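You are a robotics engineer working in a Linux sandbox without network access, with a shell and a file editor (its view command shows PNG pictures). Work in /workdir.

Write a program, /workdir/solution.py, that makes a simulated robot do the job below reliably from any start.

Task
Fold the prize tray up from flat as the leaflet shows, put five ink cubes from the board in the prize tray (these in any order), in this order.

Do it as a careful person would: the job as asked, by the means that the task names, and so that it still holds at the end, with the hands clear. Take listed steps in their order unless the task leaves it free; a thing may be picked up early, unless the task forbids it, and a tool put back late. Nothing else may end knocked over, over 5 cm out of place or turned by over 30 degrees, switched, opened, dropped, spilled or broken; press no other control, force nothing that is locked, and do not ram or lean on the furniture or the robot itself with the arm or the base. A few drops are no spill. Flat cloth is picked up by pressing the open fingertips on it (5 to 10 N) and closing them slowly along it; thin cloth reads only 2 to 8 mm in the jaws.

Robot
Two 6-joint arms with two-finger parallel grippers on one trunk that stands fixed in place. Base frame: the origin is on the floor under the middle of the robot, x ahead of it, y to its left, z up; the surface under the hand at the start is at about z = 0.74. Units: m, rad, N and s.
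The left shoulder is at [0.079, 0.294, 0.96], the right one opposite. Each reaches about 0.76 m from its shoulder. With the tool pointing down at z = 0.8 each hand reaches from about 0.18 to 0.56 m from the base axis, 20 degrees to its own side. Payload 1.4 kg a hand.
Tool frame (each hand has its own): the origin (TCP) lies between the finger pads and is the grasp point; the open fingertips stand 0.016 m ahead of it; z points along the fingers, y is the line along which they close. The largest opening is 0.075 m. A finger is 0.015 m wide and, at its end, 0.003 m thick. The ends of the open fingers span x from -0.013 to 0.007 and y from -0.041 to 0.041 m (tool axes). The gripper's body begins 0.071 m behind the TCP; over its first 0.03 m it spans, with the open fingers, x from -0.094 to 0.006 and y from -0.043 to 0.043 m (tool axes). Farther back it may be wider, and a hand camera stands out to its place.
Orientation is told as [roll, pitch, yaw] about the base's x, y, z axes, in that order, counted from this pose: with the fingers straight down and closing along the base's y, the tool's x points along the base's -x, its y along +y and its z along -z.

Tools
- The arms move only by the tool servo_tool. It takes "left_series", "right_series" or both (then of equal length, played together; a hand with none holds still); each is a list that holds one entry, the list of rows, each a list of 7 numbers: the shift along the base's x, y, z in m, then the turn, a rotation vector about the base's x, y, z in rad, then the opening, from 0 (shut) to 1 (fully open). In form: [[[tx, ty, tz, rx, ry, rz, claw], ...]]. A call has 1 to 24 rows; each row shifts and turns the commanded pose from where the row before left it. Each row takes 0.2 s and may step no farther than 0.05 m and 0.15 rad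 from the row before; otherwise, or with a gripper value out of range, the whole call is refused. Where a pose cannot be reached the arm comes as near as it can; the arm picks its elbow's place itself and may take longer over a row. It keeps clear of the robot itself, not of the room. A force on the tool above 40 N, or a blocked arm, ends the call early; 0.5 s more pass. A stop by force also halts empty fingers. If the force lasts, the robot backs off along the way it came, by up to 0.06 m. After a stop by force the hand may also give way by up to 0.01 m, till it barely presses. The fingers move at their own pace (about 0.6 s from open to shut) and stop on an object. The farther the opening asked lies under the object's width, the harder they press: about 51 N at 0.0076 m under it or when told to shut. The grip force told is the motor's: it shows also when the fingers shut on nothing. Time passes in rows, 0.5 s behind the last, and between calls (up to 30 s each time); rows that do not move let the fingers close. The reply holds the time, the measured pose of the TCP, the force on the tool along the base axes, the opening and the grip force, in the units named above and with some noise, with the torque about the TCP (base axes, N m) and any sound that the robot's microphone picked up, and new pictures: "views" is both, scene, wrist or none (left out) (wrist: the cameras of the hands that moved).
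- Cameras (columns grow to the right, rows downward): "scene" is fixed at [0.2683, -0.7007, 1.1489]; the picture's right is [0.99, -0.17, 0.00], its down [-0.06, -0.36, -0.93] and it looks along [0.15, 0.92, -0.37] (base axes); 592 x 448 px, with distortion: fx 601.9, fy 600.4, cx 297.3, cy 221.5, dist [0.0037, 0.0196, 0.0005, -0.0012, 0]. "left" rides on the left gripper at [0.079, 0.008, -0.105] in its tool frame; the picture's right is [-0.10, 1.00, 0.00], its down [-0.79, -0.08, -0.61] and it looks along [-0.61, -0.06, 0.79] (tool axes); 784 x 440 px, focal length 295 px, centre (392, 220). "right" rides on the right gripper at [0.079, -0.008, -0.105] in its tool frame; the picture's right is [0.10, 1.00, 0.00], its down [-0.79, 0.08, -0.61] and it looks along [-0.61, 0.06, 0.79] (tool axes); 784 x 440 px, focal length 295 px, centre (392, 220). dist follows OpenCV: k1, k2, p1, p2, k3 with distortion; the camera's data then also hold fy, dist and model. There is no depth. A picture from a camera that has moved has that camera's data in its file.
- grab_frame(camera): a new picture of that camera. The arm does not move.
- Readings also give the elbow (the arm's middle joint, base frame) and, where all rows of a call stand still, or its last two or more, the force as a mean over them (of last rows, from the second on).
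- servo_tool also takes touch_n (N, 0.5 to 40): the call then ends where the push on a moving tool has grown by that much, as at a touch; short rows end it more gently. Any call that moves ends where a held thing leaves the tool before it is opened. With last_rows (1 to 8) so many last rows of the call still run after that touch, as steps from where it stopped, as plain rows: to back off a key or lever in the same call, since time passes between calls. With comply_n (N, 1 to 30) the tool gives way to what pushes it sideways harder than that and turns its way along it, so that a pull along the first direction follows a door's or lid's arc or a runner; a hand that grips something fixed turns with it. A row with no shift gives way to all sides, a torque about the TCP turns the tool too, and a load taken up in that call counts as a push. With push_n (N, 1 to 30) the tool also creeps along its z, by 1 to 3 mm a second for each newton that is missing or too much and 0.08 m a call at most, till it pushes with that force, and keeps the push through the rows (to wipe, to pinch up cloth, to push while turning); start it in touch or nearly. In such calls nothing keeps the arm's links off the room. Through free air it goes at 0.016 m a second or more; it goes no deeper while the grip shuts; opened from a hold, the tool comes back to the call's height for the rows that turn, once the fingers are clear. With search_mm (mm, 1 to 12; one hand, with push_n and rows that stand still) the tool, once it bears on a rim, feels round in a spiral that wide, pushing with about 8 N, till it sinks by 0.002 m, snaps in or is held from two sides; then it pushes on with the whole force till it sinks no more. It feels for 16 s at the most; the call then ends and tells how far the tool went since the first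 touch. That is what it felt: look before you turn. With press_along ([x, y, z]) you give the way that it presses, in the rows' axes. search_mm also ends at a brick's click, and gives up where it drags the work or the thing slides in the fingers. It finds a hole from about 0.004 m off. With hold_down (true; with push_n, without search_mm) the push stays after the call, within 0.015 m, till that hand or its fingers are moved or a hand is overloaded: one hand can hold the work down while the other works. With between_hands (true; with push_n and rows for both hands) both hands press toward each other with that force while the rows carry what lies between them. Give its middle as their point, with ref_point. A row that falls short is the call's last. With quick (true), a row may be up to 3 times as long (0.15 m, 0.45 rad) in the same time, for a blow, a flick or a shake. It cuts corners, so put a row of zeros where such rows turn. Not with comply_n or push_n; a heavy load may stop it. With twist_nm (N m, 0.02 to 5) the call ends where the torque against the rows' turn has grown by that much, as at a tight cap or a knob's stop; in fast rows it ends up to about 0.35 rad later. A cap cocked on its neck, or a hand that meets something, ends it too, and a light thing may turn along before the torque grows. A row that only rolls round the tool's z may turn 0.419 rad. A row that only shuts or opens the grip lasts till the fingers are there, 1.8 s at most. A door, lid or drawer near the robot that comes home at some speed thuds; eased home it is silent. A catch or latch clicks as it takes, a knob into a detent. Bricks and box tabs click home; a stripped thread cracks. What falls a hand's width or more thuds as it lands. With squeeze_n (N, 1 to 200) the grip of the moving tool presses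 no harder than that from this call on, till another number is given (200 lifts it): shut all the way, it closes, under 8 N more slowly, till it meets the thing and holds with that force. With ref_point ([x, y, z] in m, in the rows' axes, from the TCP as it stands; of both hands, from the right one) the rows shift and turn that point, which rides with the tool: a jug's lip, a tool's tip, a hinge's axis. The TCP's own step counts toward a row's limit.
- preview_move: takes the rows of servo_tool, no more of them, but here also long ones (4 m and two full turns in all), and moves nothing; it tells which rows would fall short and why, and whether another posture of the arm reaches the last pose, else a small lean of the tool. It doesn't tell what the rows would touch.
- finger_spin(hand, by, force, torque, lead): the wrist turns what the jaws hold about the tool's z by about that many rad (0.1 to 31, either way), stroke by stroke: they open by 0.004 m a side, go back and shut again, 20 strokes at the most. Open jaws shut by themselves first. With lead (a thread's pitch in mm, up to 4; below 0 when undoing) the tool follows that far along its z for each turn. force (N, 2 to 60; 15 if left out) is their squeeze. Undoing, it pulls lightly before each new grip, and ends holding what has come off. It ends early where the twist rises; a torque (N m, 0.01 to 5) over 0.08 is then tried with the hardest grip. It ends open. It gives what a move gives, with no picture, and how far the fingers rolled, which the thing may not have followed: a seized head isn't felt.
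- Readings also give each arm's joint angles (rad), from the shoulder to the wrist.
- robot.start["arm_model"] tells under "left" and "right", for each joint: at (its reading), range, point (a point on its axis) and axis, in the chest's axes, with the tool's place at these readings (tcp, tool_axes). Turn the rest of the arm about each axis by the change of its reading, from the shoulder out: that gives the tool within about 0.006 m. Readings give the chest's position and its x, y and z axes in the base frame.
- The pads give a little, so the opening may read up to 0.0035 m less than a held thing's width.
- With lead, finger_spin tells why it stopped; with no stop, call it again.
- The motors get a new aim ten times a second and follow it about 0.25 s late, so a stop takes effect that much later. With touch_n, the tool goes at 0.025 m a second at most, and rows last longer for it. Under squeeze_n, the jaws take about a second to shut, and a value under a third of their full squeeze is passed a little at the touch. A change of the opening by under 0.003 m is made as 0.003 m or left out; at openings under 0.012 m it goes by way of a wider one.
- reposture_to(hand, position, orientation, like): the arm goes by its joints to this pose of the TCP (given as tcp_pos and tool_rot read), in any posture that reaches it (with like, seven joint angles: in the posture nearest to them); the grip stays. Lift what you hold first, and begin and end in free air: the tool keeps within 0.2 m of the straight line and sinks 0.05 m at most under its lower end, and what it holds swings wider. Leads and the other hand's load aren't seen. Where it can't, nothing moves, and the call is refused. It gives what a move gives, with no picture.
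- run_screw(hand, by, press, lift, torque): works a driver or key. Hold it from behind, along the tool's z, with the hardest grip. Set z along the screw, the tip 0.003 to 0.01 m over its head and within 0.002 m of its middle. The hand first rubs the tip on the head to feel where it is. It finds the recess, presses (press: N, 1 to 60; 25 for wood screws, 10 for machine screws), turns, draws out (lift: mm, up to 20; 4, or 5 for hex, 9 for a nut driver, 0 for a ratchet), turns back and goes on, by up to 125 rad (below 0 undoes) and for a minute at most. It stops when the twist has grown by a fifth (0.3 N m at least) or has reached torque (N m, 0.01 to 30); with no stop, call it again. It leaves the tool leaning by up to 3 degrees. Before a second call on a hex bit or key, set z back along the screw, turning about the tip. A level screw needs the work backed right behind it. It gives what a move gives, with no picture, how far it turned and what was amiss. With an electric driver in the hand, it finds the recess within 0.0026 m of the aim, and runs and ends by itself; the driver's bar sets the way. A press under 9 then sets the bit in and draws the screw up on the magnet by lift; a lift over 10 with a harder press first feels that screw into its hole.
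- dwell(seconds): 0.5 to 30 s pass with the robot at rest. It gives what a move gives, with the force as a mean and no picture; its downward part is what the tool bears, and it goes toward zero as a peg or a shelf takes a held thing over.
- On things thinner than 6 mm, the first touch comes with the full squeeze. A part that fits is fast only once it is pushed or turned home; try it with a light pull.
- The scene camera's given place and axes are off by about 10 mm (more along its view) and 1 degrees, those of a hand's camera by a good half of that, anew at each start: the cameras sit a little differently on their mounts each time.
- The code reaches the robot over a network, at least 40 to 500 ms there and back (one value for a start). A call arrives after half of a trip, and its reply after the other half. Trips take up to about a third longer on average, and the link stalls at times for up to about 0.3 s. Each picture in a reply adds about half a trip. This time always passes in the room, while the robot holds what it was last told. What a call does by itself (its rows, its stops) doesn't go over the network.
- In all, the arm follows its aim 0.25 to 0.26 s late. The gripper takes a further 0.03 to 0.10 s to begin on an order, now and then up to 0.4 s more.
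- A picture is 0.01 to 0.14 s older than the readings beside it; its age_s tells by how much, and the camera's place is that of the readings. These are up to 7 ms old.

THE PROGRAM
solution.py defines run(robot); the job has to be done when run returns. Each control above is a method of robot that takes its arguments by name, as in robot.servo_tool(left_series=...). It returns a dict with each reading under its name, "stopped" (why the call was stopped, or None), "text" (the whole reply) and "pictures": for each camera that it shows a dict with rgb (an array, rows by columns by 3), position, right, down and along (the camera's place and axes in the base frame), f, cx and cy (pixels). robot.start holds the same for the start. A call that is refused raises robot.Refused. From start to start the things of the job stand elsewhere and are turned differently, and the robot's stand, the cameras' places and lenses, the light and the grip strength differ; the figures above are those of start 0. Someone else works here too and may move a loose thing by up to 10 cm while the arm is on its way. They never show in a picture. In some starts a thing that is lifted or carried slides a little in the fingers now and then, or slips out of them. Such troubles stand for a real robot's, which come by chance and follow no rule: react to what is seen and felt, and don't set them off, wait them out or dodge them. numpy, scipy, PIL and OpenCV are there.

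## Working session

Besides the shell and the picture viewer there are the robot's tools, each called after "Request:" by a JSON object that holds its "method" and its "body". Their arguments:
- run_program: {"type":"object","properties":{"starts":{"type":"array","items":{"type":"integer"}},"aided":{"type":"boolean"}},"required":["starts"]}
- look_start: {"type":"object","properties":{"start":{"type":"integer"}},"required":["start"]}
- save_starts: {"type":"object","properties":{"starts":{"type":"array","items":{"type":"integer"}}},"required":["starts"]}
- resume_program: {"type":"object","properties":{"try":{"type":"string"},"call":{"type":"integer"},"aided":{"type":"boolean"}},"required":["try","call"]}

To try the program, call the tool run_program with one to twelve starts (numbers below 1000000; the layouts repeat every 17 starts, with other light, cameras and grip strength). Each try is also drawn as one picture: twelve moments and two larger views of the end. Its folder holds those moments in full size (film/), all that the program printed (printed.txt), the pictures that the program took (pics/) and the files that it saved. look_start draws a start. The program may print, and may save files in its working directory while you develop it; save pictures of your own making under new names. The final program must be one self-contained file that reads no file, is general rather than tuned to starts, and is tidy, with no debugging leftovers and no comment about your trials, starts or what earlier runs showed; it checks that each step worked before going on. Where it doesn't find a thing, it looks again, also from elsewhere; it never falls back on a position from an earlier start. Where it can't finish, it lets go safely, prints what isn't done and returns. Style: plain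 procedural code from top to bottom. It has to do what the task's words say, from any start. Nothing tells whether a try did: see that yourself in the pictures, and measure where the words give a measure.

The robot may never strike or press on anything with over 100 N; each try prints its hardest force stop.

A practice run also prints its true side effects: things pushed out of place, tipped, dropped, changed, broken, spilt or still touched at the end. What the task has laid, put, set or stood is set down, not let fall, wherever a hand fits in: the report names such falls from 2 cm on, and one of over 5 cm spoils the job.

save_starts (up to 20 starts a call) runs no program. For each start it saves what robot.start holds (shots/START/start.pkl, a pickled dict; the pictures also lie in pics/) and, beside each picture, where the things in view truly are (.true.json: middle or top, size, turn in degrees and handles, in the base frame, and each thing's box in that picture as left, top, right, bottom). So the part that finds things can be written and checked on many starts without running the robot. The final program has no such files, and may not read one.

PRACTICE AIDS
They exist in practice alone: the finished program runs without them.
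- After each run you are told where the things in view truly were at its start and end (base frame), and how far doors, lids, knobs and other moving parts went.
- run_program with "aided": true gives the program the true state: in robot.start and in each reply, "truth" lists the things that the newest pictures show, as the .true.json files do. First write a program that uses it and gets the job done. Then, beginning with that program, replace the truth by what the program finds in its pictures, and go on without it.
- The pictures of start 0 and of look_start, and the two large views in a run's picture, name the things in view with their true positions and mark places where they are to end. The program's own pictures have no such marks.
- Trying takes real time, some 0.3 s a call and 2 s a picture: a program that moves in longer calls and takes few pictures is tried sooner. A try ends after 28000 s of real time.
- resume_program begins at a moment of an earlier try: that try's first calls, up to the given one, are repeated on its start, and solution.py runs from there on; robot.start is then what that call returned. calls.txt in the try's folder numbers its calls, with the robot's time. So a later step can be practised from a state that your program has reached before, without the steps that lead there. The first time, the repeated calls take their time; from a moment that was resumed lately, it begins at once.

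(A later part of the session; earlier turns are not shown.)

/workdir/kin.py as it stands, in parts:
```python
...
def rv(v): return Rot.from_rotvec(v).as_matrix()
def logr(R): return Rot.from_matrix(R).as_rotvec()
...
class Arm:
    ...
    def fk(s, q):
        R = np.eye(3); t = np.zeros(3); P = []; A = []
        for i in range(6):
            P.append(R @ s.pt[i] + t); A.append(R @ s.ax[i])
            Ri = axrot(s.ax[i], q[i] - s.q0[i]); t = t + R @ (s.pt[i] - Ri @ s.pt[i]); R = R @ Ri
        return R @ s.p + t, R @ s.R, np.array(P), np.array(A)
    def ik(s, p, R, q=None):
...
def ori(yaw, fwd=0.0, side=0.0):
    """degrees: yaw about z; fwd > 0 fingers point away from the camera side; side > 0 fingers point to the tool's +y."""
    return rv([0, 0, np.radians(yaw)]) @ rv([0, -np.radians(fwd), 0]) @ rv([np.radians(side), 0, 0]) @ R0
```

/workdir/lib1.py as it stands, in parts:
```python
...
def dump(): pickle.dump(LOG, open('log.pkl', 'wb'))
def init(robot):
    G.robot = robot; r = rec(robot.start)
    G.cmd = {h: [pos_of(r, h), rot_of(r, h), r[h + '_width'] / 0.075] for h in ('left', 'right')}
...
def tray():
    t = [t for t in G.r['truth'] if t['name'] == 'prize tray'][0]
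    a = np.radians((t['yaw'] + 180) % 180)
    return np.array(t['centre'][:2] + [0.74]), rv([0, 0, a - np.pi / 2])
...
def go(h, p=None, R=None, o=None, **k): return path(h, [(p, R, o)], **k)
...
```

View /workdir/v/a.png

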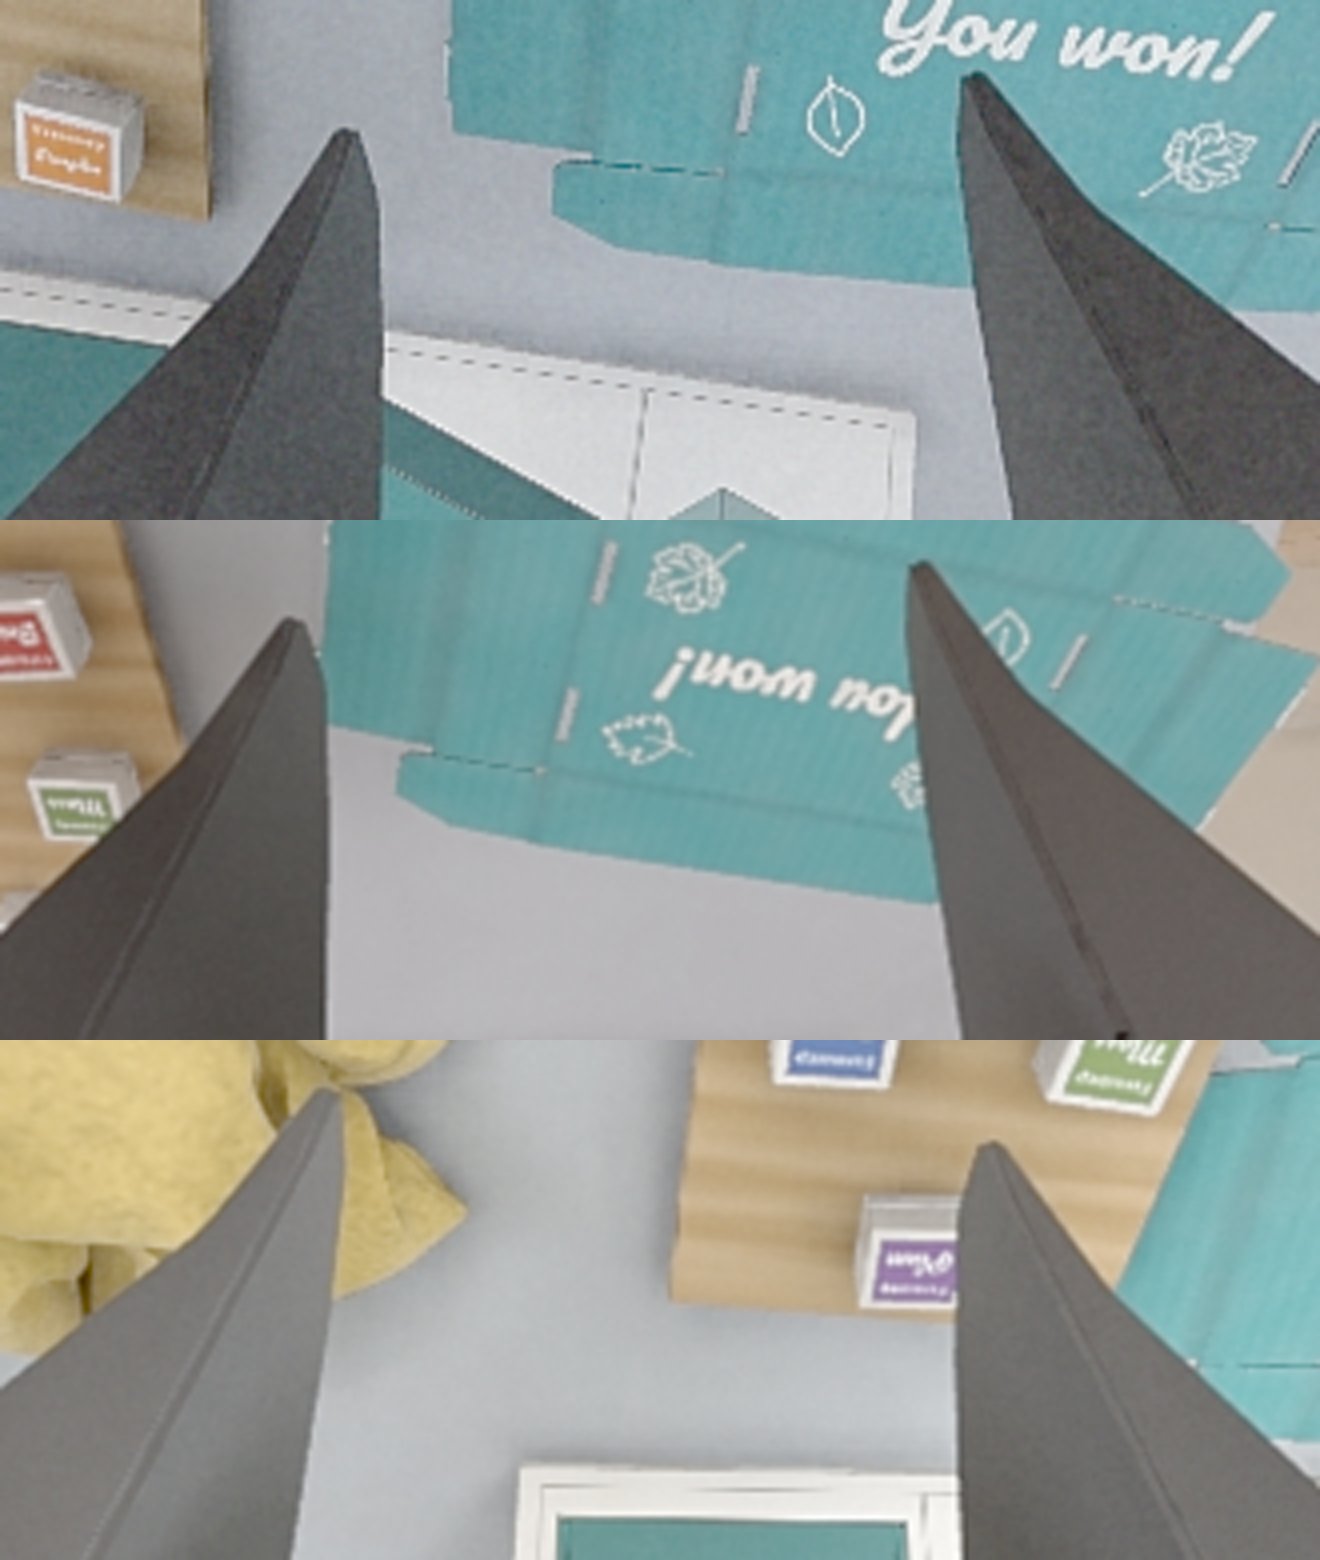

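```bash
cd /workdir; cat > vis0.py <<'E'
import numpy as np, cv2
from kin import *
from scipy.ndimage import map_coordinates
MOUNT = {'left': (np.array([0.079, 0.008, -0.105]), np.array([[-0.0976, 0.9952, 0], [-0.7871, -0.0772, -0.612], [-0.609, -0.0597, 0.7909]]).T),
         'right': (np.array([0.079, -0.008, -0.105]), np.array([[0.0976, 0.9952, 0], [-0.7871, 0.0772, -0.612], [-0.609, 0.0597, 0.7909]]).T)}
def project(pic, Pc):
    z = np.maximum(Pc[..., 2:], 1e-3)
    return Pc[..., :2] / z * pic['f'] + [pic['cx'] - 0.5, pic['cy'] - 0.5]
def sample(img, uv):
    return cv2.remap(img, uv[..., 0].astype(np.float32), uv[..., 1].astype(np.float32), cv2.INTER_LINEAR, borderMode=cv2.BORDER_REPLICATE)
def along(poly, step, trim=0.0):
    """points, tangents along an open polyline"""
    P = []; T = []
    for a, b in zip(poly[:-1], poly[1:]):
        L = np.linalg.norm(b - a); n = max(1, int((L - 2 * trim) / step))
        for i in range(n):
            P.append(a + (b - a) / L * (trim + (i + 0.5) / n * (L - 2 * trim))); T.append((b - a) / L)
    return np.array(P), np.array(T)
def find_edges(feat, uv, nrm, reach):
    """offset along nrm of the strongest rise of feat, and its strength"""
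    s = np.arange(-reach - 2, reach + 2.01, 0.5)
    prof = sample(feat, uv[:, None] + s[None, :, None] * nrm[:, None])
    g = prof[:, 4:] - prof[:, :-4]; s = s[2:-2]
    k = np.argmax(g[:, 1:-1] * (1 - 0.3 * (s[1:-1] / (reach + 1)) ** 2), 1) + 1; i = np.arange(len(k))
    a, b, c = g[i, k - 1], g[i, k], g[i, k + 1]
    d = np.clip(0.5 * (a - c) / np.minimum(a - 2 * b + c, -1e-6), -1, 1)
    return s[k] + 0.5 * d, b
def solve(resid, x, sigma, x0, scale=1.0, iters=3):
    for it in range(iters):
        r = resid(x); Jm = np.stack([(resid(x + np.eye(len(x))[i] * sigma[i] * 1e-3) - r) / 1e-3 for i in range(len(x))], 1)
        w = 1 / (1 + (r / scale) ** 2)
        H = Jm.T @ (Jm * w[:, None]) + np.eye(len(x))
        x = x - sigma * np.linalg.solve(H, Jm.T @ (w * r) + (x - x0) / sigma)
    return x, resid(x), H
E
cat > t_fing.py <<'E'
import pickle
from vis0 import *
np.set_printoptions(precision=2,suppress=True,linewidth=200)
def fpoly(sh,g,s):
    xd,zd,xc,xb,te,ze,tf,ta,xf=sh
    return np.array([[xd,s*g,zd],[xc,s*g,16],[xb,s*g,16],[xb,s*(g+ta),16],[xb,s*(g+te),ze],[xf,s*(g+tf),-45]])/1000
N=[12,3,2,6,12]
def fpts(sh,g):
    P=[];T=[]
    for s in(-1,1):
        po=fpoly(sh,g,s)
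        for a,b,n in zip(po[:-1],po[1:],N):
            for i in range(n):
                P.append(a+(b-a)*(0.2+0.6*(i+.5)/n if n<7 else 0.05+0.9*(i+.5)/n)); T.append((b-a)*s/np.linalg.norm(b-a))
    return np.array(P),np.array(T)
pics=[]
for i in range(17):
    s=pickle.load(open(f'shots/{i}/start.pkl','rb'))
    for h in('left','right'):
        p=s['pictures'][h]; pics.append((h,p,np.log(cv2.GaussianBlur(p['rgb'].max(2).astype(np.float32),(0,0),0.7)+15),s[h+'_width']*500))
sh=np.array([-45,-23,-5,6,7,-6,22,2.5,6.]); X=np.zeros((len(pics),6)); sig=np.array([.0035]*3+[.006]*3)
def cam(h,x,P): return (P-MOUNT[h][0]-x[:3])@(rv(x[3:])@MOUNT[h][1])
for it,reach in enumerate([25,15,8,5,3,3,2,2,2,2]):
    obs=[]
    for j,(h,p,f,g) in enumerate(pics):
        P,T=fpts(sh,g); uv=project(p,cam(h,X[j],P)); t=project(p,cam(h,X[j],P+T*1e-4))-uv; t/=np.linalg.norm(t,axis=1)[:,None]
        n=np.c_[t[:,1],-t[:,0]]
        d,st=find_edges(f,uv,n,reach); ok=st>0.2
        tg=uv+d[:,None]*n
        X[j],r,H=solve(lambda x:((project(p,cam(h,x,P))-tg)*n).sum(1)[ok]/0.5,X[j],sig,np.zeros(6),scale=max(1,reach/2))
        obs.append((tg,n,ok))
    if it>=2:
        from scipy.optimize import least_squares
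        from scipy.sparse import lil_matrix
        def res(z):
            sh=z[:9];XX=z[9:].reshape(-1,6)/1000; o=[]
            for j,(h,p,f,g) in enumerate(pics):
                tg,n,ok=obs[j]; P,T=fpts(sh,g)
                o+=[((project(p,cam(h,XX[j],P))-tg)*n).sum(1)*ok/0.5,XX[j]/sig]
            return np.concatenate(o+[[(sh[3]-6)/0.2,(sh[0]+45)/0.1]])
        m=len(obs[0][0])+6; sp=lil_matrix((m*len(pics)+2,9+6*len(pics))); sp[:,:9]=1
        for j in range(len(pics)): sp[j*m:(j+1)*m,9+6*j:15+6*j]=1
        s=least_squares(res,np.r_[sh,X.ravel()*1000],jac_sparsity=sp,loss='soft_l1',max_nfev=15)
        sh=s.x[:9];X=s.x[9:].reshape(-1,6)/1000
        print(it,sh,np.median(np.abs(s.fun)))
print((X*1000).mean(0),(X*1000).std(0)); print((X[::2]*1000).mean(0),(X[1::2]*1000).mean(0)); print(np.abs(X*1000).max(0))
out=[]
for j in(2,6,13):
    h,p,f,g=pics[j]; im=cv2.resize((255*(p['rgb'][...,::-1]/255.)**0.5).astype(np.uint8),None,fx=3,fy=3,interpolation=cv2.INTER_CUBIC)
    for s in(-1,1): cv2.polylines(im,[((project(p,cam(h,X[j],fpoly(sh,g,s)))+.5)*3-.5).round().astype(np.int32)],False,(0,0,255),1)
    out.append(im[160*3:320*3,190*3:600*3])
cv2.imwrite('v/a.png',np.vstack(out))
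E
python3 t_fing.py
```

```text
2 [-45.02 -36.31  -6.94   6.03   7.27 -11.09  19.56   2.41   7.81] 0.3353833512542314
3 [-45.01 -39.43  -7.32   6.     7.07 -10.62  18.41   2.46   8.61] 0.3751057853441516
4 [-45.   -39.49  -7.39   5.97   7.07 -10.62  18.35   2.46   8.62] 0.36852482203525383
5 [-45.   -39.49  -7.37   5.96   7.07 -10.6   18.35   2.46   8.63] 0.3612572479218808
6 [-45.   -39.53  -7.36   5.96   7.07 -10.58  18.31   2.47   8.67] 0.3630025133400899
7 [-45.   -39.51  -7.35   5.96   7.06 -10.58  18.33   2.47   8.65] 0.3574581624374599
8 [-45.   -39.53  -7.35   5.96   7.07 -10.58  18.32   2.47   8.66] 0.3674324555783728
9 [-45.   -39.52  -7.35   5.96   7.07 -10.58  18.31   2.47   8.68] 0.36661180935609455
[ 0.5   0.9   1.13 -0.13  3.87  0.03] [4.37 3.11 5.26 6.41 6.92 4.48]
[ 0.48  1.82  0.26 -2.16  2.21  1.82] [ 0.51 -0.02  2.    1.9   5.53 -1.77]
[ 9.63  6.37 13.22 14.08 29.2   9.7 ]
```

View /workdir/v/a.png

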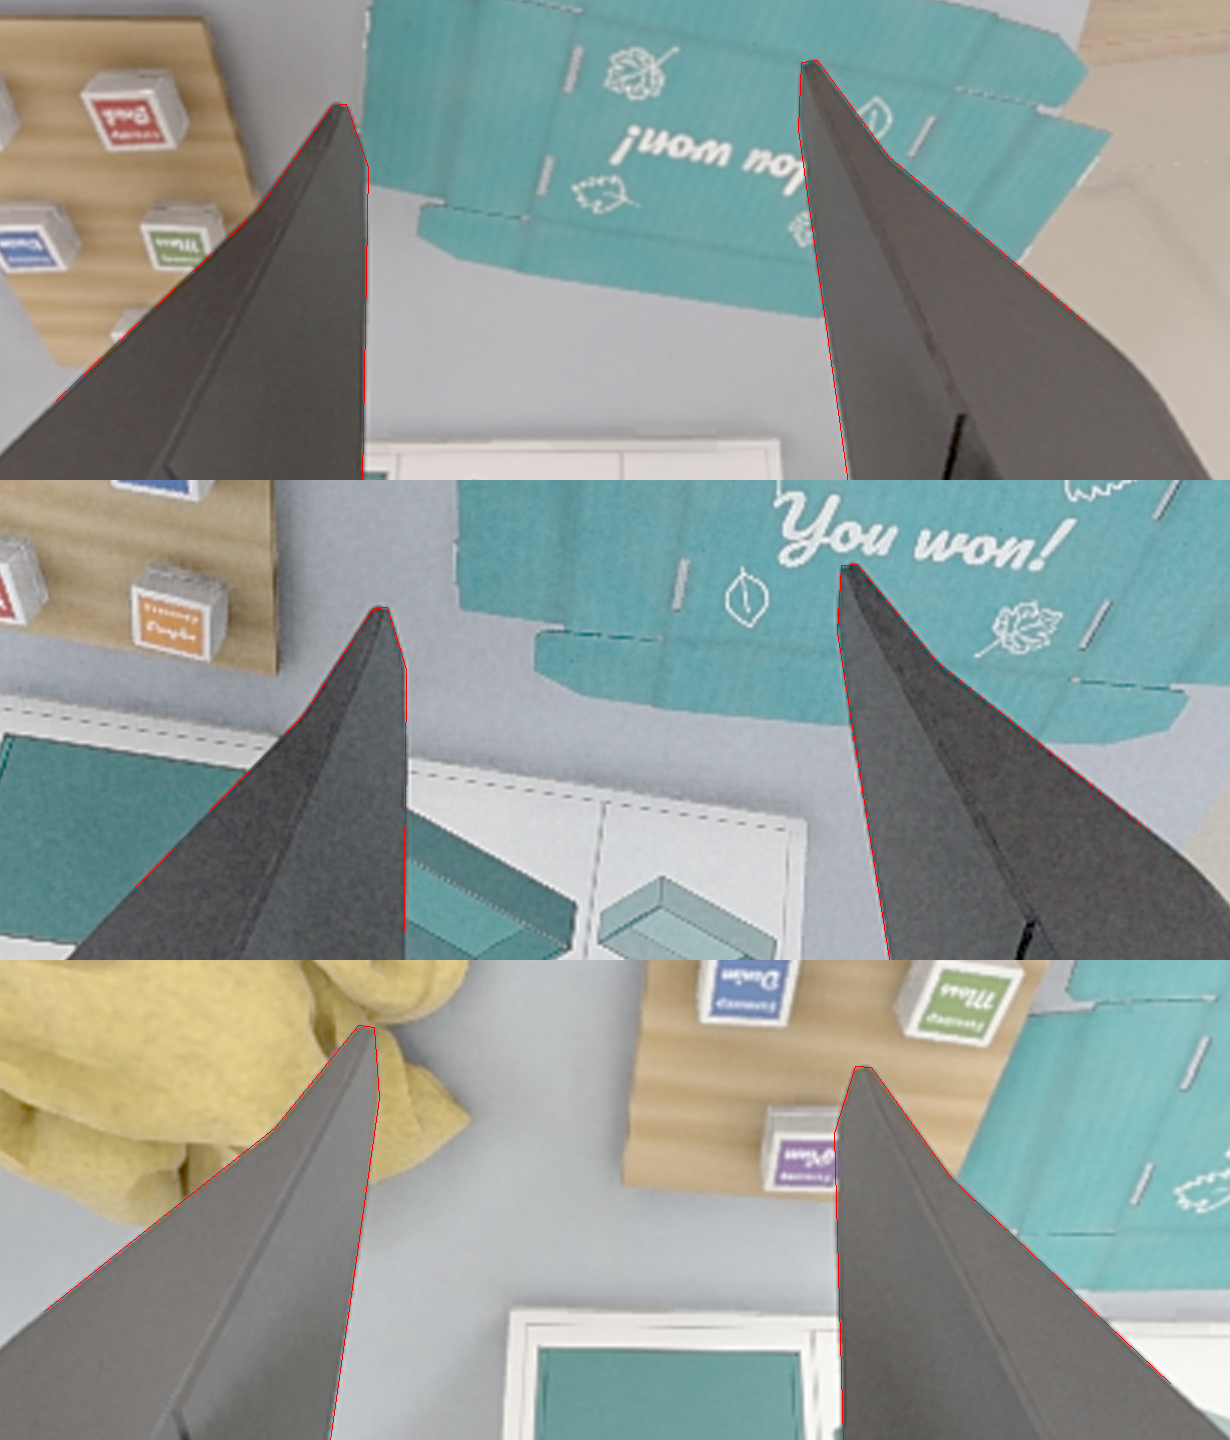

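```bash
cd /workdir; cat >> vis0.py <<'E'
FINGER = np.array([[-45, 0, -39.5], [-7.35, 0, 16], [6, 0, 16], [6, 2.5, 16], [6, 7.07, -10.6], [8.7, 18.3, -45]]) / 1000
def calibrate_mount(h, pic, width):
    P = []; T = []
    for s in (-1, 1):
        po = (FINGER + [0, width / 2, 0]) * [1, s, 1]
        for a, b, n in zip(po[:-1], po[1:], (12, 3, 2, 6, 12)):
            for i in range(n):
                k = (i + 0.5) / n
                P.append(a + (b - a) * (0.2 + 0.6 * k if n < 7 else 0.05 + 0.9 * k)); T.append((b - a) * s / np.linalg.norm(b - a))
    P = np.array(P); T = np.array(T)
    f = np.log(cv2.GaussianBlur(pic['rgb'].max(2).astype(np.float32), (0, 0), 0.7) + 15)
    see = lambda x, Q: project(pic, (Q - MOUNT[h][0] - x[:3]) @ (rv(x[3:]) @ MOUNT[h][1]))
    x = np.zeros(6); sig = np.array([.0045] * 3 + [.006] * 3)
    for reach in (28, 15, 8, 5, 3, 2, 2):
        uv = see(x, P); t = see(x, P + T * 1e-4) - uv; t /= np.linalg.norm(t, axis=1)[:, None]
        n = np.c_[t[:, 1], -t[:, 0]]
        d, st = find_edges(f, uv, n, reach); ok = st > 0.2; tg = uv + d[:, None] * n
        x, r, H = solve(lambda x: ((see(x, P) - tg) * n).sum(1)[ok] / 0.5, x, sig, np.zeros(6), scale=max(1, reach / 2))
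    return MOUNT[h][0] + x[:3], rv(x[3:]) @ MOUNT[h][1], np.sum(np.abs(r) < 1.5) / len(P)
def tealness(pic):
    im = cv2.GaussianBlur(pic['rgb'].astype(np.float32), (0, 0), 0.7)
    return (np.minimum(im[..., 1], im[..., 2] * 1.1) - im[..., 0]) / (im[..., 1] + im[..., 0] + 20), im.max(2)
QUARTER = np.array([[0, 187.5], [58, 187.5], [61, 140], [64.5, 140], [65.3, 149], [69, 153.3], [90, 153.3], [103.3, 128], [105.7, 94.5], [107.2, 94.5], [107.2, 0]]) / 1000
OUTLINE = np.vstack([QUARTER[1:-1], QUARTER[-2:0:-1] * [1, -1], QUARTER[1:-1] * [-1, -1], QUARTER[-2:0:-1] * [-1, 1]])
def flat_fit(pic, c, Rc, reaches=(14, 8, 5, 3, 2, 2)):
    """camera place c and axes Rc in the tray frame, refined on the flat blank's outline"""
    te, br = tealness(pic)
    po = np.c_[np.vstack([OUTLINE, OUTLINE[:1]]), np.full(len(OUTLINE) + 1, 0.0015)]
    P, T = along(po, 0.004, 0.001); N = np.c_[-T[:, 1], T[:, 0], 0 * T[:, 0]]
    see = lambda x, Q: project(pic, (Q - c - x[:3]) @ (rv(x[3:]) @ Rc))
    x = np.zeros(6); sig = np.array([.03] * 3 + [.1] * 3)
    for reach in reaches:
        uv = see(x, P); t = see(x, P + T * 1e-4) - uv; t /= np.linalg.norm(t, axis=1)[:, None] + 1e-12
        n = np.c_[t[:, 1], -t[:, 0]]; n *= np.sign(((see(x, P + N * 1e-4) - uv) * n).sum(1))[:, None]
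        d, st = find_edges(-te, uv, n, reach); tg = uv + d[:, None] * n
        o = tg + 3 * n; i = tg - 3 * n
        ok = (st > 0.07) & (sample(te, i[None])[0] > 0.15) & (sample(te, o[None])[0] < 0.13) & (sample(br, o[None])[0] > 0.8 * sample(br, i[None])[0])
        ok &= (uv > 4).all(1) & (uv < [779, 435]).all(1)
        x, r, H = solve(lambda x: ((see(x, P) - tg) * n).sum(1)[ok] / 0.5, x, sig, np.zeros(6), scale=max(1, reach / 2))
    return c + x[:3], rv(x[3:]) @ Rc, int(np.sum(np.abs(r) < 2)), np.median(np.abs(r)) * 0.5, np.sqrt(np.diag(np.linalg.inv(H))) * sig
def flat_search(pic, c, Rc, x0=0.1, x1=0.7, y0=-0.25, y1=0.6, yaws=range(-90, 90, 4)):
    """blank's (x, y, yaw) in the frame of c, Rc with the table at z = 0"""
    te, br = tealness(pic); res = 0.004
    X, Y = np.meshgrid(np.arange(x0 - 0.2, x1 + 0.2, res), np.arange(y0 - 0.2, y1 + 0.2, res), indexing='ij')
    Pc = (np.stack([X, Y, 0 * X], -1) - c) @ Rc; uv = project(pic, Pc)
    ok = (Pc[..., 2] > 0.02) & (uv > 0).all(-1) & (uv < [783, 439]).all(-1)
    t = sample(te, uv); b = sample(br, uv)
    m = np.where(t > 0.17, 1.0, np.where(b > 80, -1.0, 0.0)).astype(np.float32) * ok
    best = (-1e9,)
    for yaw in yaws:
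        Q = OUTLINE @ rv([0, 0, np.radians(yaw)])[:2, :2].T / res + 52
        k = np.zeros((105, 105), np.uint8); cv2.fillPoly(k, [(Q[:, ::-1] * 16).round().astype(np.int32)], 1, shift=4)
        k = 2.0 * k - cv2.dilate(k, np.ones((9, 9), np.uint8))
        s = cv2.matchTemplate(m, k.astype(np.float32), cv2.TM_CCORR)
        i, j = np.unravel_index(np.argmax(s), s.shape)
        if s[i, j] > best[0]: best = (s[i, j], X[i + 52, 0], Y[0, j + 52], yaw)
    return best
def cam_axes(pic): return np.array([pic['right'], pic['down'], pic['along']], float).T
def ortho(R):
    U, _, V = np.linalg.svd(R); return U @ V
E
cat kin.py lib1.py > solution.py; cat >> solution.py <<'E'
def run(robot):
    init(robot)
    c, T = tray()
    rng = np.random.default_rng(1)
    A = {h: Arm(robot.start, h) for h in ('left', 'right')}
    for h, home, n in (('left', [0.3, 0.3, 0.95], 30), ('right', None, 16)):
        if h == 'left': go('right', [0.3, -0.3, 0.95])
        k = 0
        while k < n:
            yaw = rng.uniform(-110, 80) if h == 'left' else rng.uniform(-10, 110)
            R = ori(yaw, rng.uniform(-20, 30), rng.uniform(-30, 30))
            p = c + [rng.uniform(-0.1, 0.06), rng.uniform(-0.2, 0.15), rng.uniform(0.05, 0.14)]
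            q, e, m = A[h].ik(p, R)
            cam = p + R @ [0.079, 0, -0.105]; ax = R @ [-0.61, 0, 0.79]; hit = cam + ax * (0.74 - cam[2]) / ax[2]
            if e > 1e-3 or m.min() < 0.15 or np.linalg.norm((hit - c)[:2] - 0.06 * ax[:2]) > 0.12 or cam[0] < 0.24 or (p + R @ [-0.09, 0, -0.06])[0] > c[0] + 0.12: continue
            k += 1
            go(h, p, R, 0)
            go(h, views='wrist')
        if home: go(h, home, ori(0))
    dump()
E
```

```text
(no output)
```

Request:
{"method": "run_program", "body": {"starts": [3,4], "aided": true}}

```text
start 3: the program ran to its end; ended at 202 s after 97 calls; force stops 0; side effects: none; picture: runs/004_start3/film.png
truly, at the start (base frame, m): prize tray middle [0.371, 0.154, 0.741], turned 85.0 degrees; ink cube middle [0.402, -0.154, 0.76], turned 73.0 degrees; prize tray inside top [0.367, 0.154, 0.742], turned 85.0 degrees; ink cube middle [0.308, -0.213, 0.76], turned 74.0 degrees; ink cube middle [0.324, -0.137, 0.76], turned 80.0 degrees; ink cube middle [0.238, -0.158, 0.76], turned 82.0 degrees; ink cube middle [0.386, -0.23, 0.76], turned 81.0 degrees; prize tray left back ear middle [0.276, 0.041, 0.741], turned to 0.0 degrees (shut 90.0, open 0.0); board middle [0.316, -0.175, 0.745], turned 78.0 degrees; prize tray left outer wall middle [0.36, 0.036, 0.741], turned to 0.0 degrees (shut 90.0, open 0.0); prize tray left wall top middle [0.358, 0.012, 0.741], turned to 0.0 degrees (shut 90.0, open 0.0); prize tray left inner wall middle [0.356, -0.012, 0.741], turned to 0.0 degrees (shut 90.0, open 0.0); prize tray back wall middle [0.286, 0.162, 0.741], turned to 0.0 degrees (shut 90.0, open 0.0); leaf-stamped t-shirt middle [0.398, -0.406, 0.77], its own corners (two of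 the hem, then the upper outer ends) [[0.417, -0.358, 0.742], [0.412, -0.423, 0.741], [0.415, -0.49, 0.741], [0.359, -0.344, 0.741]], the middle of its top edge [0.387, -0.459, 0.767], 21% lying open; prize tray left front ear middle [0.443, 0.026, 0.741], turned to 0.0 degrees (shut 90.0, open 0.0); prize tray front wall middle [0.456, 0.146, 0.741], turned to 0.0 degrees (shut 90.0, open 0.0)
truly, at the end (base frame, m): prize tray middle [0.371, 0.154, 0.741], turned 85.0 degrees; ink cube middle [0.402, -0.154, 0.76], turned 73.0 degrees; prize tray inside top [0.367, 0.154, 0.742], turned 85.0 degrees; ink cube middle [0.308, -0.213, 0.76], turned 74.0 degrees; ink cube middle [0.324, -0.137, 0.76], turned 80.0 degrees; ink cube middle [0.238, -0.158, 0.76], turned 82.0 degrees; ink cube middle [0.386, -0.23, 0.76], turned 81.0 degrees; prize tray left inner wall middle [0.356, -0.012, 0.741], turned to 0.0 degrees (shut 90.0, open 0.0); prize tray left wall top middle [0.358, 0.012, 0.741], turned to 0.0 degrees (shut 90.0, open 0.0); prize tray left outer wall middle [0.36, 0.036, 0.741], turned to 0.0 degrees (shut 90.0, open 0.0); prize tray left front ear middle [0.443, 0.026, 0.741], turned to 0.0 degrees (shut 90.0, open 0.0); prize tray left back ear middle [0.276, 0.041, 0.741], turned to 0.0 degrees (shut 90.0, open 0.0); prize tray front wall middle [0.456, 0.146, 0.741], turned to 0.0 degrees (shut 90.0, open 0.0); board middle [0.316, -0.175, 0.745], turned 78.0 degrees; prize tray right back ear middle [0.298, 0.282, 0.741], turned to 0.0 degrees (shut 90.0, open 0.0); leaflet middle [0.6, -0.089, 0.873], turned -101.0 degrees
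truly, parts that move: prize tray left back ear turns from 90 (shut) to 0 (open) degrees: 0 at the start, 0 to 0 on the way, 0 at the end; prize tray left outer wall turns from 90 (shut) to 0 (open) degrees: 0 at the start, 0 to 0 on the way, 0 at the end; prize tray left wall top turns from 90 (shut) to 0 (open) degrees: 0 at the start, 0 to 0 on the way, 0 at the end; prize tray left inner wall turns from 90 (shut) to 0 (open) degrees: 0 at the start, 0 to 0 on the way, 0 at the end; prize tray back wall turns from 90 (shut) to 0 (open) degrees: 0 at the start, 0 to 0 on the way, 0 at the end; prize tray left front ear turns from 90 (shut) to 0 (open) degrees: 0 at the start, 0 to 0 on the way, 0 at the end; prize tray front wall turns from 90 (shut) to 0 (open) degrees: 0 at the start, 0 to 0 on the way, 0 at the end; prize tray right back ear turns from 90 (shut) to 0 (open) degrees: 0 at the start, 0 to 0 on the way, 0 at the end
7 -2.8 -3.8] [-0.5  1.  -0.8] z 0.8121 F [3.3, 4.5, -1.1] w 0.0    | [0.371, 0.154, 0.741] 85.0 t0 
77  r err [ 0.4 -2.9 -4. ] [-0.6  1.1 -0.7] z 0.8119 F [3.3, 2.2, -0.7] w 0.0    | [0.371, 0.154, 0.741] 85.0 t0 
78  r err [0.5 0.5 1.7] [ 0.3 -1.   0.7] z 0.8584 F [-7.5, -5.8, -0.7] w 0.0    | [0.371, 0.154, 0.741] 85.0 t0 
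79  r err [0.6 0.6 1.7] [ 0.3 -1.   0.7] z 0.8584 F [-6.8, -5.3, -0.4] w 0.0    | [0.371, 0.154, 0.741] 85.0 t0 
80  r err [-3.3  0.7 -5.7] [-0.5  1.  -0.1] z 0.8379 F [1.8, -0.4, -0.6] w 0.0    | [0.371, 0.154, 0.741] 85.0 t0 
81  r err [-3.   0.5 -5.6] [-0.5  1.  -0.2] z 0.838 F [4.5, 3.5, -1.0] w 0.0    | [0.371, 0.154, 0.741] 85.0 t0 
82  r err [-1.3 -3.3  3.7] [ 0.1  0.7 -0.7] z 0.807 F [-5.4, -8.2, 0.4] w 0.0    | [0.371, 0.154, 0.741] 85.0 t0 
83  r err [-1.4 -3.1  3.9] [ 0.2  0.6 -0.7] z 0.8072 F [-4.4, -5.8, -0.1] w 0.0    | [0.371, 0.154, 0.741] 85.0 t0 
84  r err [ 0.2 -3.7 -9.2] [-0.9  1.1  0.1] z 0.81 F [4.7, 7.4, -0.8] w 0.0    | [0.371, 0.154, 0.741] 85.0 t0 
85  r err [-0.2 -3.6 -9.4] [-0.9  1.2  0.3] z 0.8098 F [3.0, 6.2, -0.9] w 0.0    | [0.371, 0.154, 0.741] 85.0 t0 
86  r err [ 1.3  1.5 -5.5] [-0.5 -0.3  0.3] z 0.8132 F [4.6, 4.9, -1.4] w 0.0    | [0.371, 0.154, 0.741] 85.0 t0 
87  r err [ 1.9  0.4 -5.9] [-0.5 -0.3  0.2] z 0.8128 F [3.0, 4.8, -1.1] w 0.0    | [0.371, 0.154, 0.741] 85.0 t0 
88  r err [ 2.7 -0.4  3.4] [ 0.2 -0.9 -0.6] z 0.8322 F [-6.7, -8.4, -0.3] w 0.0    | [0.371, 0.154, 0.741] 85.0 t0 
89  r err [ 2.7 -0.1  3.5] [ 0.2 -0.9 -0.6] z 0.8323 F [-5.0, -5.8, -0.5] w 0.0    | [0.371, 0.154, 0.741] 85.0 t0 
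90  r err [ -0.7  -5.3 -11.2] [-0.7  1.4 -0.6] z 0.8586 F [-4.7, -7.3, -2.1] w 0.0    | [0.371, 0.154, 0.741] 85.0 t0 
91  r err [ 0.3 -3.5 -7.8] [-0.4  1.1 -0.6] z 0.862 F [-1.2, -2.0, -2.7] w 0.0    | [0.371, 0.154, 0.741] 85.0 t0 
92  r err [ 2.  -2.7 -4. ] [-0.5 -0.1  0.2] z 0.7884 F [-0.1, 2.5, -0.4] w 0.0    | [0.371, 0.154, 0.741] 85.0 t0 
93  r err [ 1.6 -2.6 -4. ] [-0.5 -0.   0.2] z 0.7884 F [3.4, 4.9, -0.5] w 0.0    | [0.371, 0.154, 0.741] 85.0 t0 
94  r err [1.3 1.6 4.5] [ 0.1 -0.7 -0.3] z 0.8828 F [-6.4, -2.6, -0.7] w 0.0    | [0.371, 0.154, 0.741] 85.0 t0 
95  r err [1.8 1.1 4.4] [ 0.1 -0.7 -0.5] z 0.8827 F [-4.6, -3.6, -0.6] w 0.0    | [0.371, 0.154, 0.741] 85.0 t0 
96  r err [-0.3  0.6 -6. ] [-0.8  0.4  0.4] z 0.8346 F [7.3, 4.3, -1.4] w 0.0    | [0.371, 0.154, 0.741] 85.0 t0 
97  r err [-1.4 -0.3 -6.6] [-0.9  0.4  0.3] z 0.834 F [5.6, 3.0, -0.2] w 0.0    | [0.371, 0.154, 0.741] 85.0 t0

start 4: the program ran to its end; ended at 198 s after 98 calls; force stops 0; side effects: none; picture: runs/004_start4/film.png
truly, at the start (base frame, m): prize tray middle [0.336, 0.088, 0.741], turned -87.0 degrees; ink cube middle [0.404, -0.165, 0.76], turned -91.0 degrees; prize tray inside top [0.34, 0.088, 0.742], turned -87.0 degrees; ink cube middle [0.486, -0.2, 0.76], turned -83.0 degrees; ink cube middle [0.324, -0.169, 0.76], turned -84.0 degrees; ink cube middle [0.328, -0.247, 0.76], turned -92.0 degrees; ink cube middle [0.408, -0.243, 0.76], turned -85.0 degrees; board middle [0.406, -0.204, 0.745], turned -87.0 degrees; prize tray front wall middle [0.25, 0.083, 0.741], turned to 0.0 degrees (shut 90.0, open 0.0); prize tray back wall middle [0.421, 0.093, 0.741], turned to 0.0 degrees (shut 90.0, open 0.0); prize tray right outer wall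 middle [0.343, -0.03, 0.741], turned to 0.0 degrees (shut 90.0, open 0.0); prize tray left outer wall middle [0.329, 0.206, 0.741], turned to 0.0 degrees (shut 90.0, open 0.0); prize tray right front ear middle [0.259, -0.038, 0.741], turned to 0.0 degrees (shut 90.0, open 0.0); prize tray right wall top middle [0.344, -0.054, 0.741], turned to 0.0 degrees (shut 90.0, open 0.0); prize tray left front ear middle [0.245, 0.204, 0.741], turned to 0.0 degrees (shut 90.0, open 0.0); prize tray right back ear middle [0.427, -0.028, 0.741], turned to 0.0 degrees (shut 90.0, open 0.0)
truly, at the end (base frame, m): prize tray middle [0.336, 0.088, 0.741], turned -87.0 degrees; prize tray inside top [0.34, 0.088, 0.742], turned -87.0 degrees; ink cube middle [0.486, -0.2, 0.76], turned -83.0 degrees; prize tray front wall middle [0.25, 0.083, 0.741], turned to 0.0 degrees (shut 90.0, open 0.0); prize tray right front ear middle [0.259, -0.038, 0.741], turned to 0.0 degrees (shut 90.0, open 0.0); prize tray right outer wall middle [0.343, -0.03, 0.741], turned to 0.0 degrees (shut 90.0, open 0.0); prize tray right wall top middle [0.344, -0.054, 0.741], turned to 0.0 degrees (shut 90.0, open 0.0); prize tray right inner wall middle [0.345, -0.078, 0.741], turned to 0.0 degrees (shut 90.0, open 0.0); prize tray back wall middle [0.421, 0.093, 0.741], turned to 0.0 degrees (shut 90.0, open 0.0); prize tray left front ear middle [0.245, 0.204, 0.741], turned to 0.0 degrees (shut 90.0, open 0.0); prize tray left outer wall middle [0.329, 0.206, 0.741], turned to 0.0 degrees (shut 90.0, open 0.0); prize tray right back ear middle [0.427, -0.028, 0.741], turned to 0.0 degrees (shut 90.0, open 0.0); prize tray left wall top middle [0.328, 0.23, 0.741], turned to 0.0 degrees (shut 90.0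, open 0.0); prize tray left inner wall middle [0.326, 0.254, 0.741], turned to 0.0 degrees (shut 90.0, open 0.0); prize tray left back ear middle [0.413, 0.214, 0.741], turned to 0.0 degrees (shut 90.0, open 0.0); board middle [0.406, -0.204, 0.745], turned -87.0 degrees
truly, parts that move: prize tray front wall turns from 90 (shut) to 0 (open) degrees: 0 at the start, 0 to 0 on the way, 0 at the end; prize tray back wall turns from 90 (shut) to 0 (open) degrees: 0 at the start, 0 to 0 on the way, 0 at the end; prize tray right outer wall turns from 90 (shut) to 0 (open) degrees: 0 at the start, 0 to 0 on the way, 0 at the end; prize tray left outer wall turns from 90 (shut) to 0 (open) degrees: 0 at the start, 0 to 0 on the way, 0 at the end; prize tray right front ear turns from 90 (shut) to 0 (open) degrees: 0 at the start, 0 to 0 on the way, 0 at the end; prize tray right wall top turns from 90 (shut) to 0 (open) degrees: 0 at the start, 0 to 0 on the way, 0 at the end; prize tray left front ear turns from 90 (shut) to 0 (open) degrees: 0 at the start, 0 to 0 on the way, 0 at the end; prize tray right back ear turns from 90 (shut) to 0 (open) degrees: 0 at the start, 0 to 0 on the way, 0 at the end
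z 0.806 F [-5.9, -7.6, 0.1] w 0.0    | [0.336, 0.088, 0.741] -87.0 t0 
78  r err [-2.4 -3.5  2.9] [ 0.1  0.5 -0.5] z 0.8062 F [-2.6, -4.2, 0.2] w 0.0    | [0.336, 0.088, 0.741] -87.0 t0 
79  r err [ 1.9 -2.9  1. ] [-0.  -0.5 -0.6] z 0.8667 F [-7.1, -7.7, -2.1] w 0.0    | [0.336, 0.088, 0.741] -87.0 t0 
80  r err [ 1.8 -2.7  1.1] [-0.  -0.5 -0.4] z 0.8668 F [-2.9, -5.0, -0.9] w 0.0    | [0.336, 0.088, 0.741] -87.0 t0 
81  r err [-0.9 -3.4  3. ] [ 0.1  0.5 -0.7] z 0.8141 F [-6.4, -10.7, -0.9] w 0.0    | [0.336, 0.088, 0.741] -87.0 t0 
82  r err [-1.2 -3.1  3.2] [ 0.2  0.5 -0.7] z 0.8143 F [-4.1, -8.1, -0.6] w 0.0    | [0.336, 0.088, 0.741] -87.0 t0 
83  r err [ 1.  -1.5 -6.2] [-0.5 -0.3 -0.4] z 0.8201 F [7.8, 6.5, -0.3] w 0.0    | [0.336, 0.088, 0.741] -87.0 t0 
84  r err [ 1.1 -3.3 -6.3] [-0.7 -0.2 -0.2] z 0.82 F [4.7, 3.9, -1.1] w 0.0    | [0.336, 0.088, 0.741] -87.0 t0 
85  r err [-2.2 -4.  -6.6] [-0.4  0.8  0.1] z 0.8702 F [-1.6, -5.7, -1.2] w 0.0    | [0.336, 0.088, 0.741] -87.0 t0 
86  r err [-2.9 -2.2 -5.9] [-0.3  0.8  0.3] z 0.8709 F [-0.8, -2.1, -1.7] w 0.0    | [0.336, 0.088, 0.741] -87.0 t0 
87  r err [-1.  -0.7  2.3] [ 0.1 -0.9 -0.1] z 0.8255 F [-8.4, -6.5, 0.7] w 0.0    | [0.336, 0.088, 0.741] -87.0 t0 
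88  r err [-0.9 -0.6  2.1] [ 0.1 -0.9 -0.1] z 0.8253 F [-4.0, -3.7, 0.7] w 0.0    | [0.336, 0.088, 0.741] -87.0 t0 
89  r err [ -5.   -1.3 -10.3] [-0.4  1.6 -0.2] z 0.834 F [-3.3, -1.8, -2.0] w 0.0    | [0.336, 0.088, 0.741] -87.0 t0 
90  r err [ -4.5  -2.  -10.2] [-0.4  1.6 -0.4] z 0.8341 F [0.0, 0.2, -2.9] w 0.0    | [0.336, 0.088, 0.741] -87.0 t0 
91  r err [-2.3 -4.8 -5.8] [-0.8  0.7  0.4] z 0.864 F [3.7, 5.3, -0.6] w 0.0    | [0.336, 0.088, 0.741] -87.0 t0 
92  r err [-1.9 -4.3 -5.8] [-0.6  0.7  0.4] z 0.864 F [0.8, 2.2, -0.8] w 0.0    | [0.336, 0.088, 0.741] -87.0 t0 
93  r err [2.2 1.3 4.9] [ 0.4 -1.   0.4] z 0.7973 F [1.5, 1.7, 2.1] w 0.0    | [0.336, 0.088, 0.741] -87.0 t0 
94  r err [2.  1.3 4.8] [ 0.4 -1.   0.4] z 0.7972 F [1.0, 0.2, 1.9] w 0.0    | [0.336, 0.088, 0.741] -87.0 t0 
95  r err [-2.1 -2.4  0.7] [-0.2 -0.9  0.5] z 0.8616 F [-8.5, -7.0, -0.5] w 0.0    | [0.336, 0.088, 0.741] -87.0 t0 
96  r err [-1.9 -2.2  0.9] [-0.1 -0.9  0.4] z 0.8618 F [-3.7, -2.0, 0.4] w 0.0    | [0.336, 0.088, 0.741] -87.0 t0 
97  r err [-1.5 -2.3 -2.3] [-0.2  0.4 -0.9] z 0.7879 F [5.2, 6.4, -1.2] w 0.0    | [0.336, 0.088, 0.741] -87.0 t0 
98  r err [-2.1 -3.1 -3.6] [-0.2  0.4 -0.9] z 0.7866 F [2.7, 3.6, -1.2] w 0.0    | [0.336, 0.088, 0.741] -87.0 t0
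```

```bash
cd /workdir; sed -i "s/^def init(robot):/def print(*a):\n    open('out.txt', 'a').write(' '.join(str(x) for x in a) + '\\\\n')\ndef init(robot):/" lib1.py
cat > t_cal.py <<'E'
import pickle,sys,glob
from vis0 import *
np.set_printoptions(precision=1,suppress=True,linewidth=200)
D={}
for run,st in[('004_start3',3),('004_start4',4)]:
    L=pickle.load(open(f'runs/{run}/log.pkl','rb'))
    t=[t for t in L[0]['truth'] if t['name']=='prize tray'][0]
    c0=np.array(t['centre'][:2]+[0.74]); T=rv([0,0,np.radians((t['yaw']+180)%180)-np.pi/2])
    for h in('left','right'):
        mc,mR,q=calibrate_mount(h,L[0]['pictures'][h],L[0][h+'_width']); print(run,h,(mc-MOUNT[h][0])*1000,q)
        D[st,h]=[]
        for k,l in enumerate(L):
            if h not in l['pictures']: continue
            pic=l['pictures'][h]
            Rn=ortho(cam_axes(pic))@MOUNT[h][1].T; pn=pic['position']-Rn@MOUNT[h][0]
            Rn=ortho(Rn)
            c=pn+Rn@mc-[0,0,0.74]; Rc=Rn@mR
            s,x,y,yaw=flat_search(pic,c,Rc,c0[0]-.05,c0[0]+.05,c0[1]-.05,c0[1]+.05,range(int(np.degrees(logr(T)[2]))-9,int(np.degrees(logr(T)[2]))+10,3))
            Y=rv([0,0,np.radians(yaw)])
            c,Rc,n,med,sd=flat_fit(pic,Y.T@(c-[x,y,0]),Y.T@Rc)
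            Rt=T@Rc@mR.T; pt=c0+T@c-Rt@mc
            good=n>60 and sd[:3].max()<0.002
            if good: D[st,h].append((np.array(l[h+'_joint angles'])[J],pn,Rn,pt,Rt,sd))
            if st==3 and k%4==1: print(k,n,round(med,2),sd[:3]*1000,'dp',(pt-pn)*1000,'dR',np.degrees(logr(Rt@Rn.T)))
pickle.dump(D,open('cal.pkl','wb'))
for (st,h),d in D.items():
    A=Arm(pickle.load(open(f'shots/{st}/start.pkl','rb')),h)
    E=np.array([np.r_[(x[3]-x[1])*1000,np.degrees(logr(x[4]@x[2].T))] for x in d]); print(st,h,len(d),'mean',E.mean(0),'sd',E.std(0))
    print('   fk vs read',np.array([(A.fk(x[0])[0]-x[1])*1000 for x in d]).std(0))
    dq=np.array([np.degrees(A.ik(x[3],x[4],x[0])[0]-A.ik(x[1],x[2],x[0])[0]) for x in d]); print('   dq mean',dq.mean(0),'sd',dq.std(0))
E
python3 t_cal.py
```

```text
004_start3 left [ 5.2 -1.8 -2.3] 0.9428571428571428
5 209 0.17 [0.2 0.3 0.2] dp [-1.7 -9.4 -5.8] dR [-1.4 -5.5  6. ]
9 163 0.14 [0.4 0.2 0.2] dp [-5.9 -3.5 -3.4] dR [-2.3 -5.7  5.9]
17 134 0.08 [0.5 0.8 0.3] dp [ 3.6 -4.  -3.3] dR [-0.9 -5.6  6.3]
21 124 0.14 [0.4 0.8 0.2] dp [-3.6 -3.9  6.5] dR [-2.5 -2.4  6.4]
25 166 0.12 [0.5 0.3 0.4] dp [-6.7 -1.8  0.5] dR [-2.8 -3.8  6.4]
29 109 0.09 [0.6 0.4 0.2] dp [-5.  -3.4 -0.7] dR [-2.1 -3.1  6.7]
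33 116 0.09 [0.5 0.5 0.2] dp [-4.3 -2.5 -1.5] dR [-1.6 -3.   6.7]
37 128 0.12 [0.5 0.2 0.3] dp [ 3.  -7.1 -4.2] dR [ 0.2 -4.4  6.1]
004_start3 right [ 4.  -4.  -2.4] 0.9285714285714286
69 182 0.09 [0.1 0.1 0.1] dp [ 4.6 -4.7 -1. ] dR [-0.   0.4  0.5]
73 141 0.11 [0.6 0.3 0.4] dp [ 5.8 -7.8 -3.1] dR [-1.   0.7  0.4]
77 194 0.13 [0.2 0.1 0.2] dp [ 4.2 -9.9 -2.3] dR [-0.7  0.9  0.9]
81 204 0.11 [0.3 0.1 0.2] dp [ 1.1 -5.2 -1.1] dR [-0.3  0.5  0.7]
85 172 0.13 [0.1 0.2 0.2] dp [ 3.8 -9.3 -4.7] dR [-1.1  0.6  0.9]
89 184 0.12 [0.3 0.2 0.2] dp [ 6.5 -7.4 -1.9] dR [-0.3  0.3  0.3]
93 112 0.08 [0.6 0.3 0.4] dp [ 3.9 -7.7 -3.9] dR [-0.8  0.4  0.8]
97 217 0.13 [0.2 0.1 0.2] dp [ 1.6 -5.  -0.9] dR [0.  0.7 0.7]
004_start4 left [-4.1  0.4 -0.5] 0.9142857142857143
004_start4 right [ 6.1  2.5 -6.4] 0.9571428571428572
3 left 31 mean [-3.4 -3.8 -0.2 -1.9 -3.6  6.1] sd [3.4 3.4 3.6 1.4 1.1 0.4]
   fk vs read [0.3 0.3 0.3]
   dq mean [ 0.2 -3.4  4.8 -5.3 -0.1  6.7] sd [0.6 0.4 1.  1.  0.5 0.8]
3 right 17 mean [ 3.1 -6.5 -1.8 -0.5  0.5  0.6] sd [1.7 1.8 1.8 0.4 0.3 0.2]
   fk vs read [0.3 0.2 0.2]
   dq mean [-0.8  0.3 -0.1  0.7 -0.3 -1.5] sd [0.3 0.4 1.  0.8 0.4 0.3]
4 left 31 mean [-0.7 -5.2 -1.1 -1.  -3.  -1.4] sd [1.6 2.  3.  0.5 0.5 0.2]
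   fk vs read [0.3 0.3 0.2]
   dq mean [ 1.2 -1.9  2.9 -3.9  0.9 -0.2] sd [0.3 0.4 0.6 0.6 0.3 0.4]
4 right 17 mean [ 4.1 -1.  -1.5 -0.8 -1.6  3. ] sd [2.2 1.9 2.  0.7 0.7 0.2]
   fk vs read [0.3 0.4 0.3]
   dq mean [ 0.3  0.6 -1.   0.5  1.6 -2.9] sd [0.2 0.6 1.  0.6 0.2 0.1]
```

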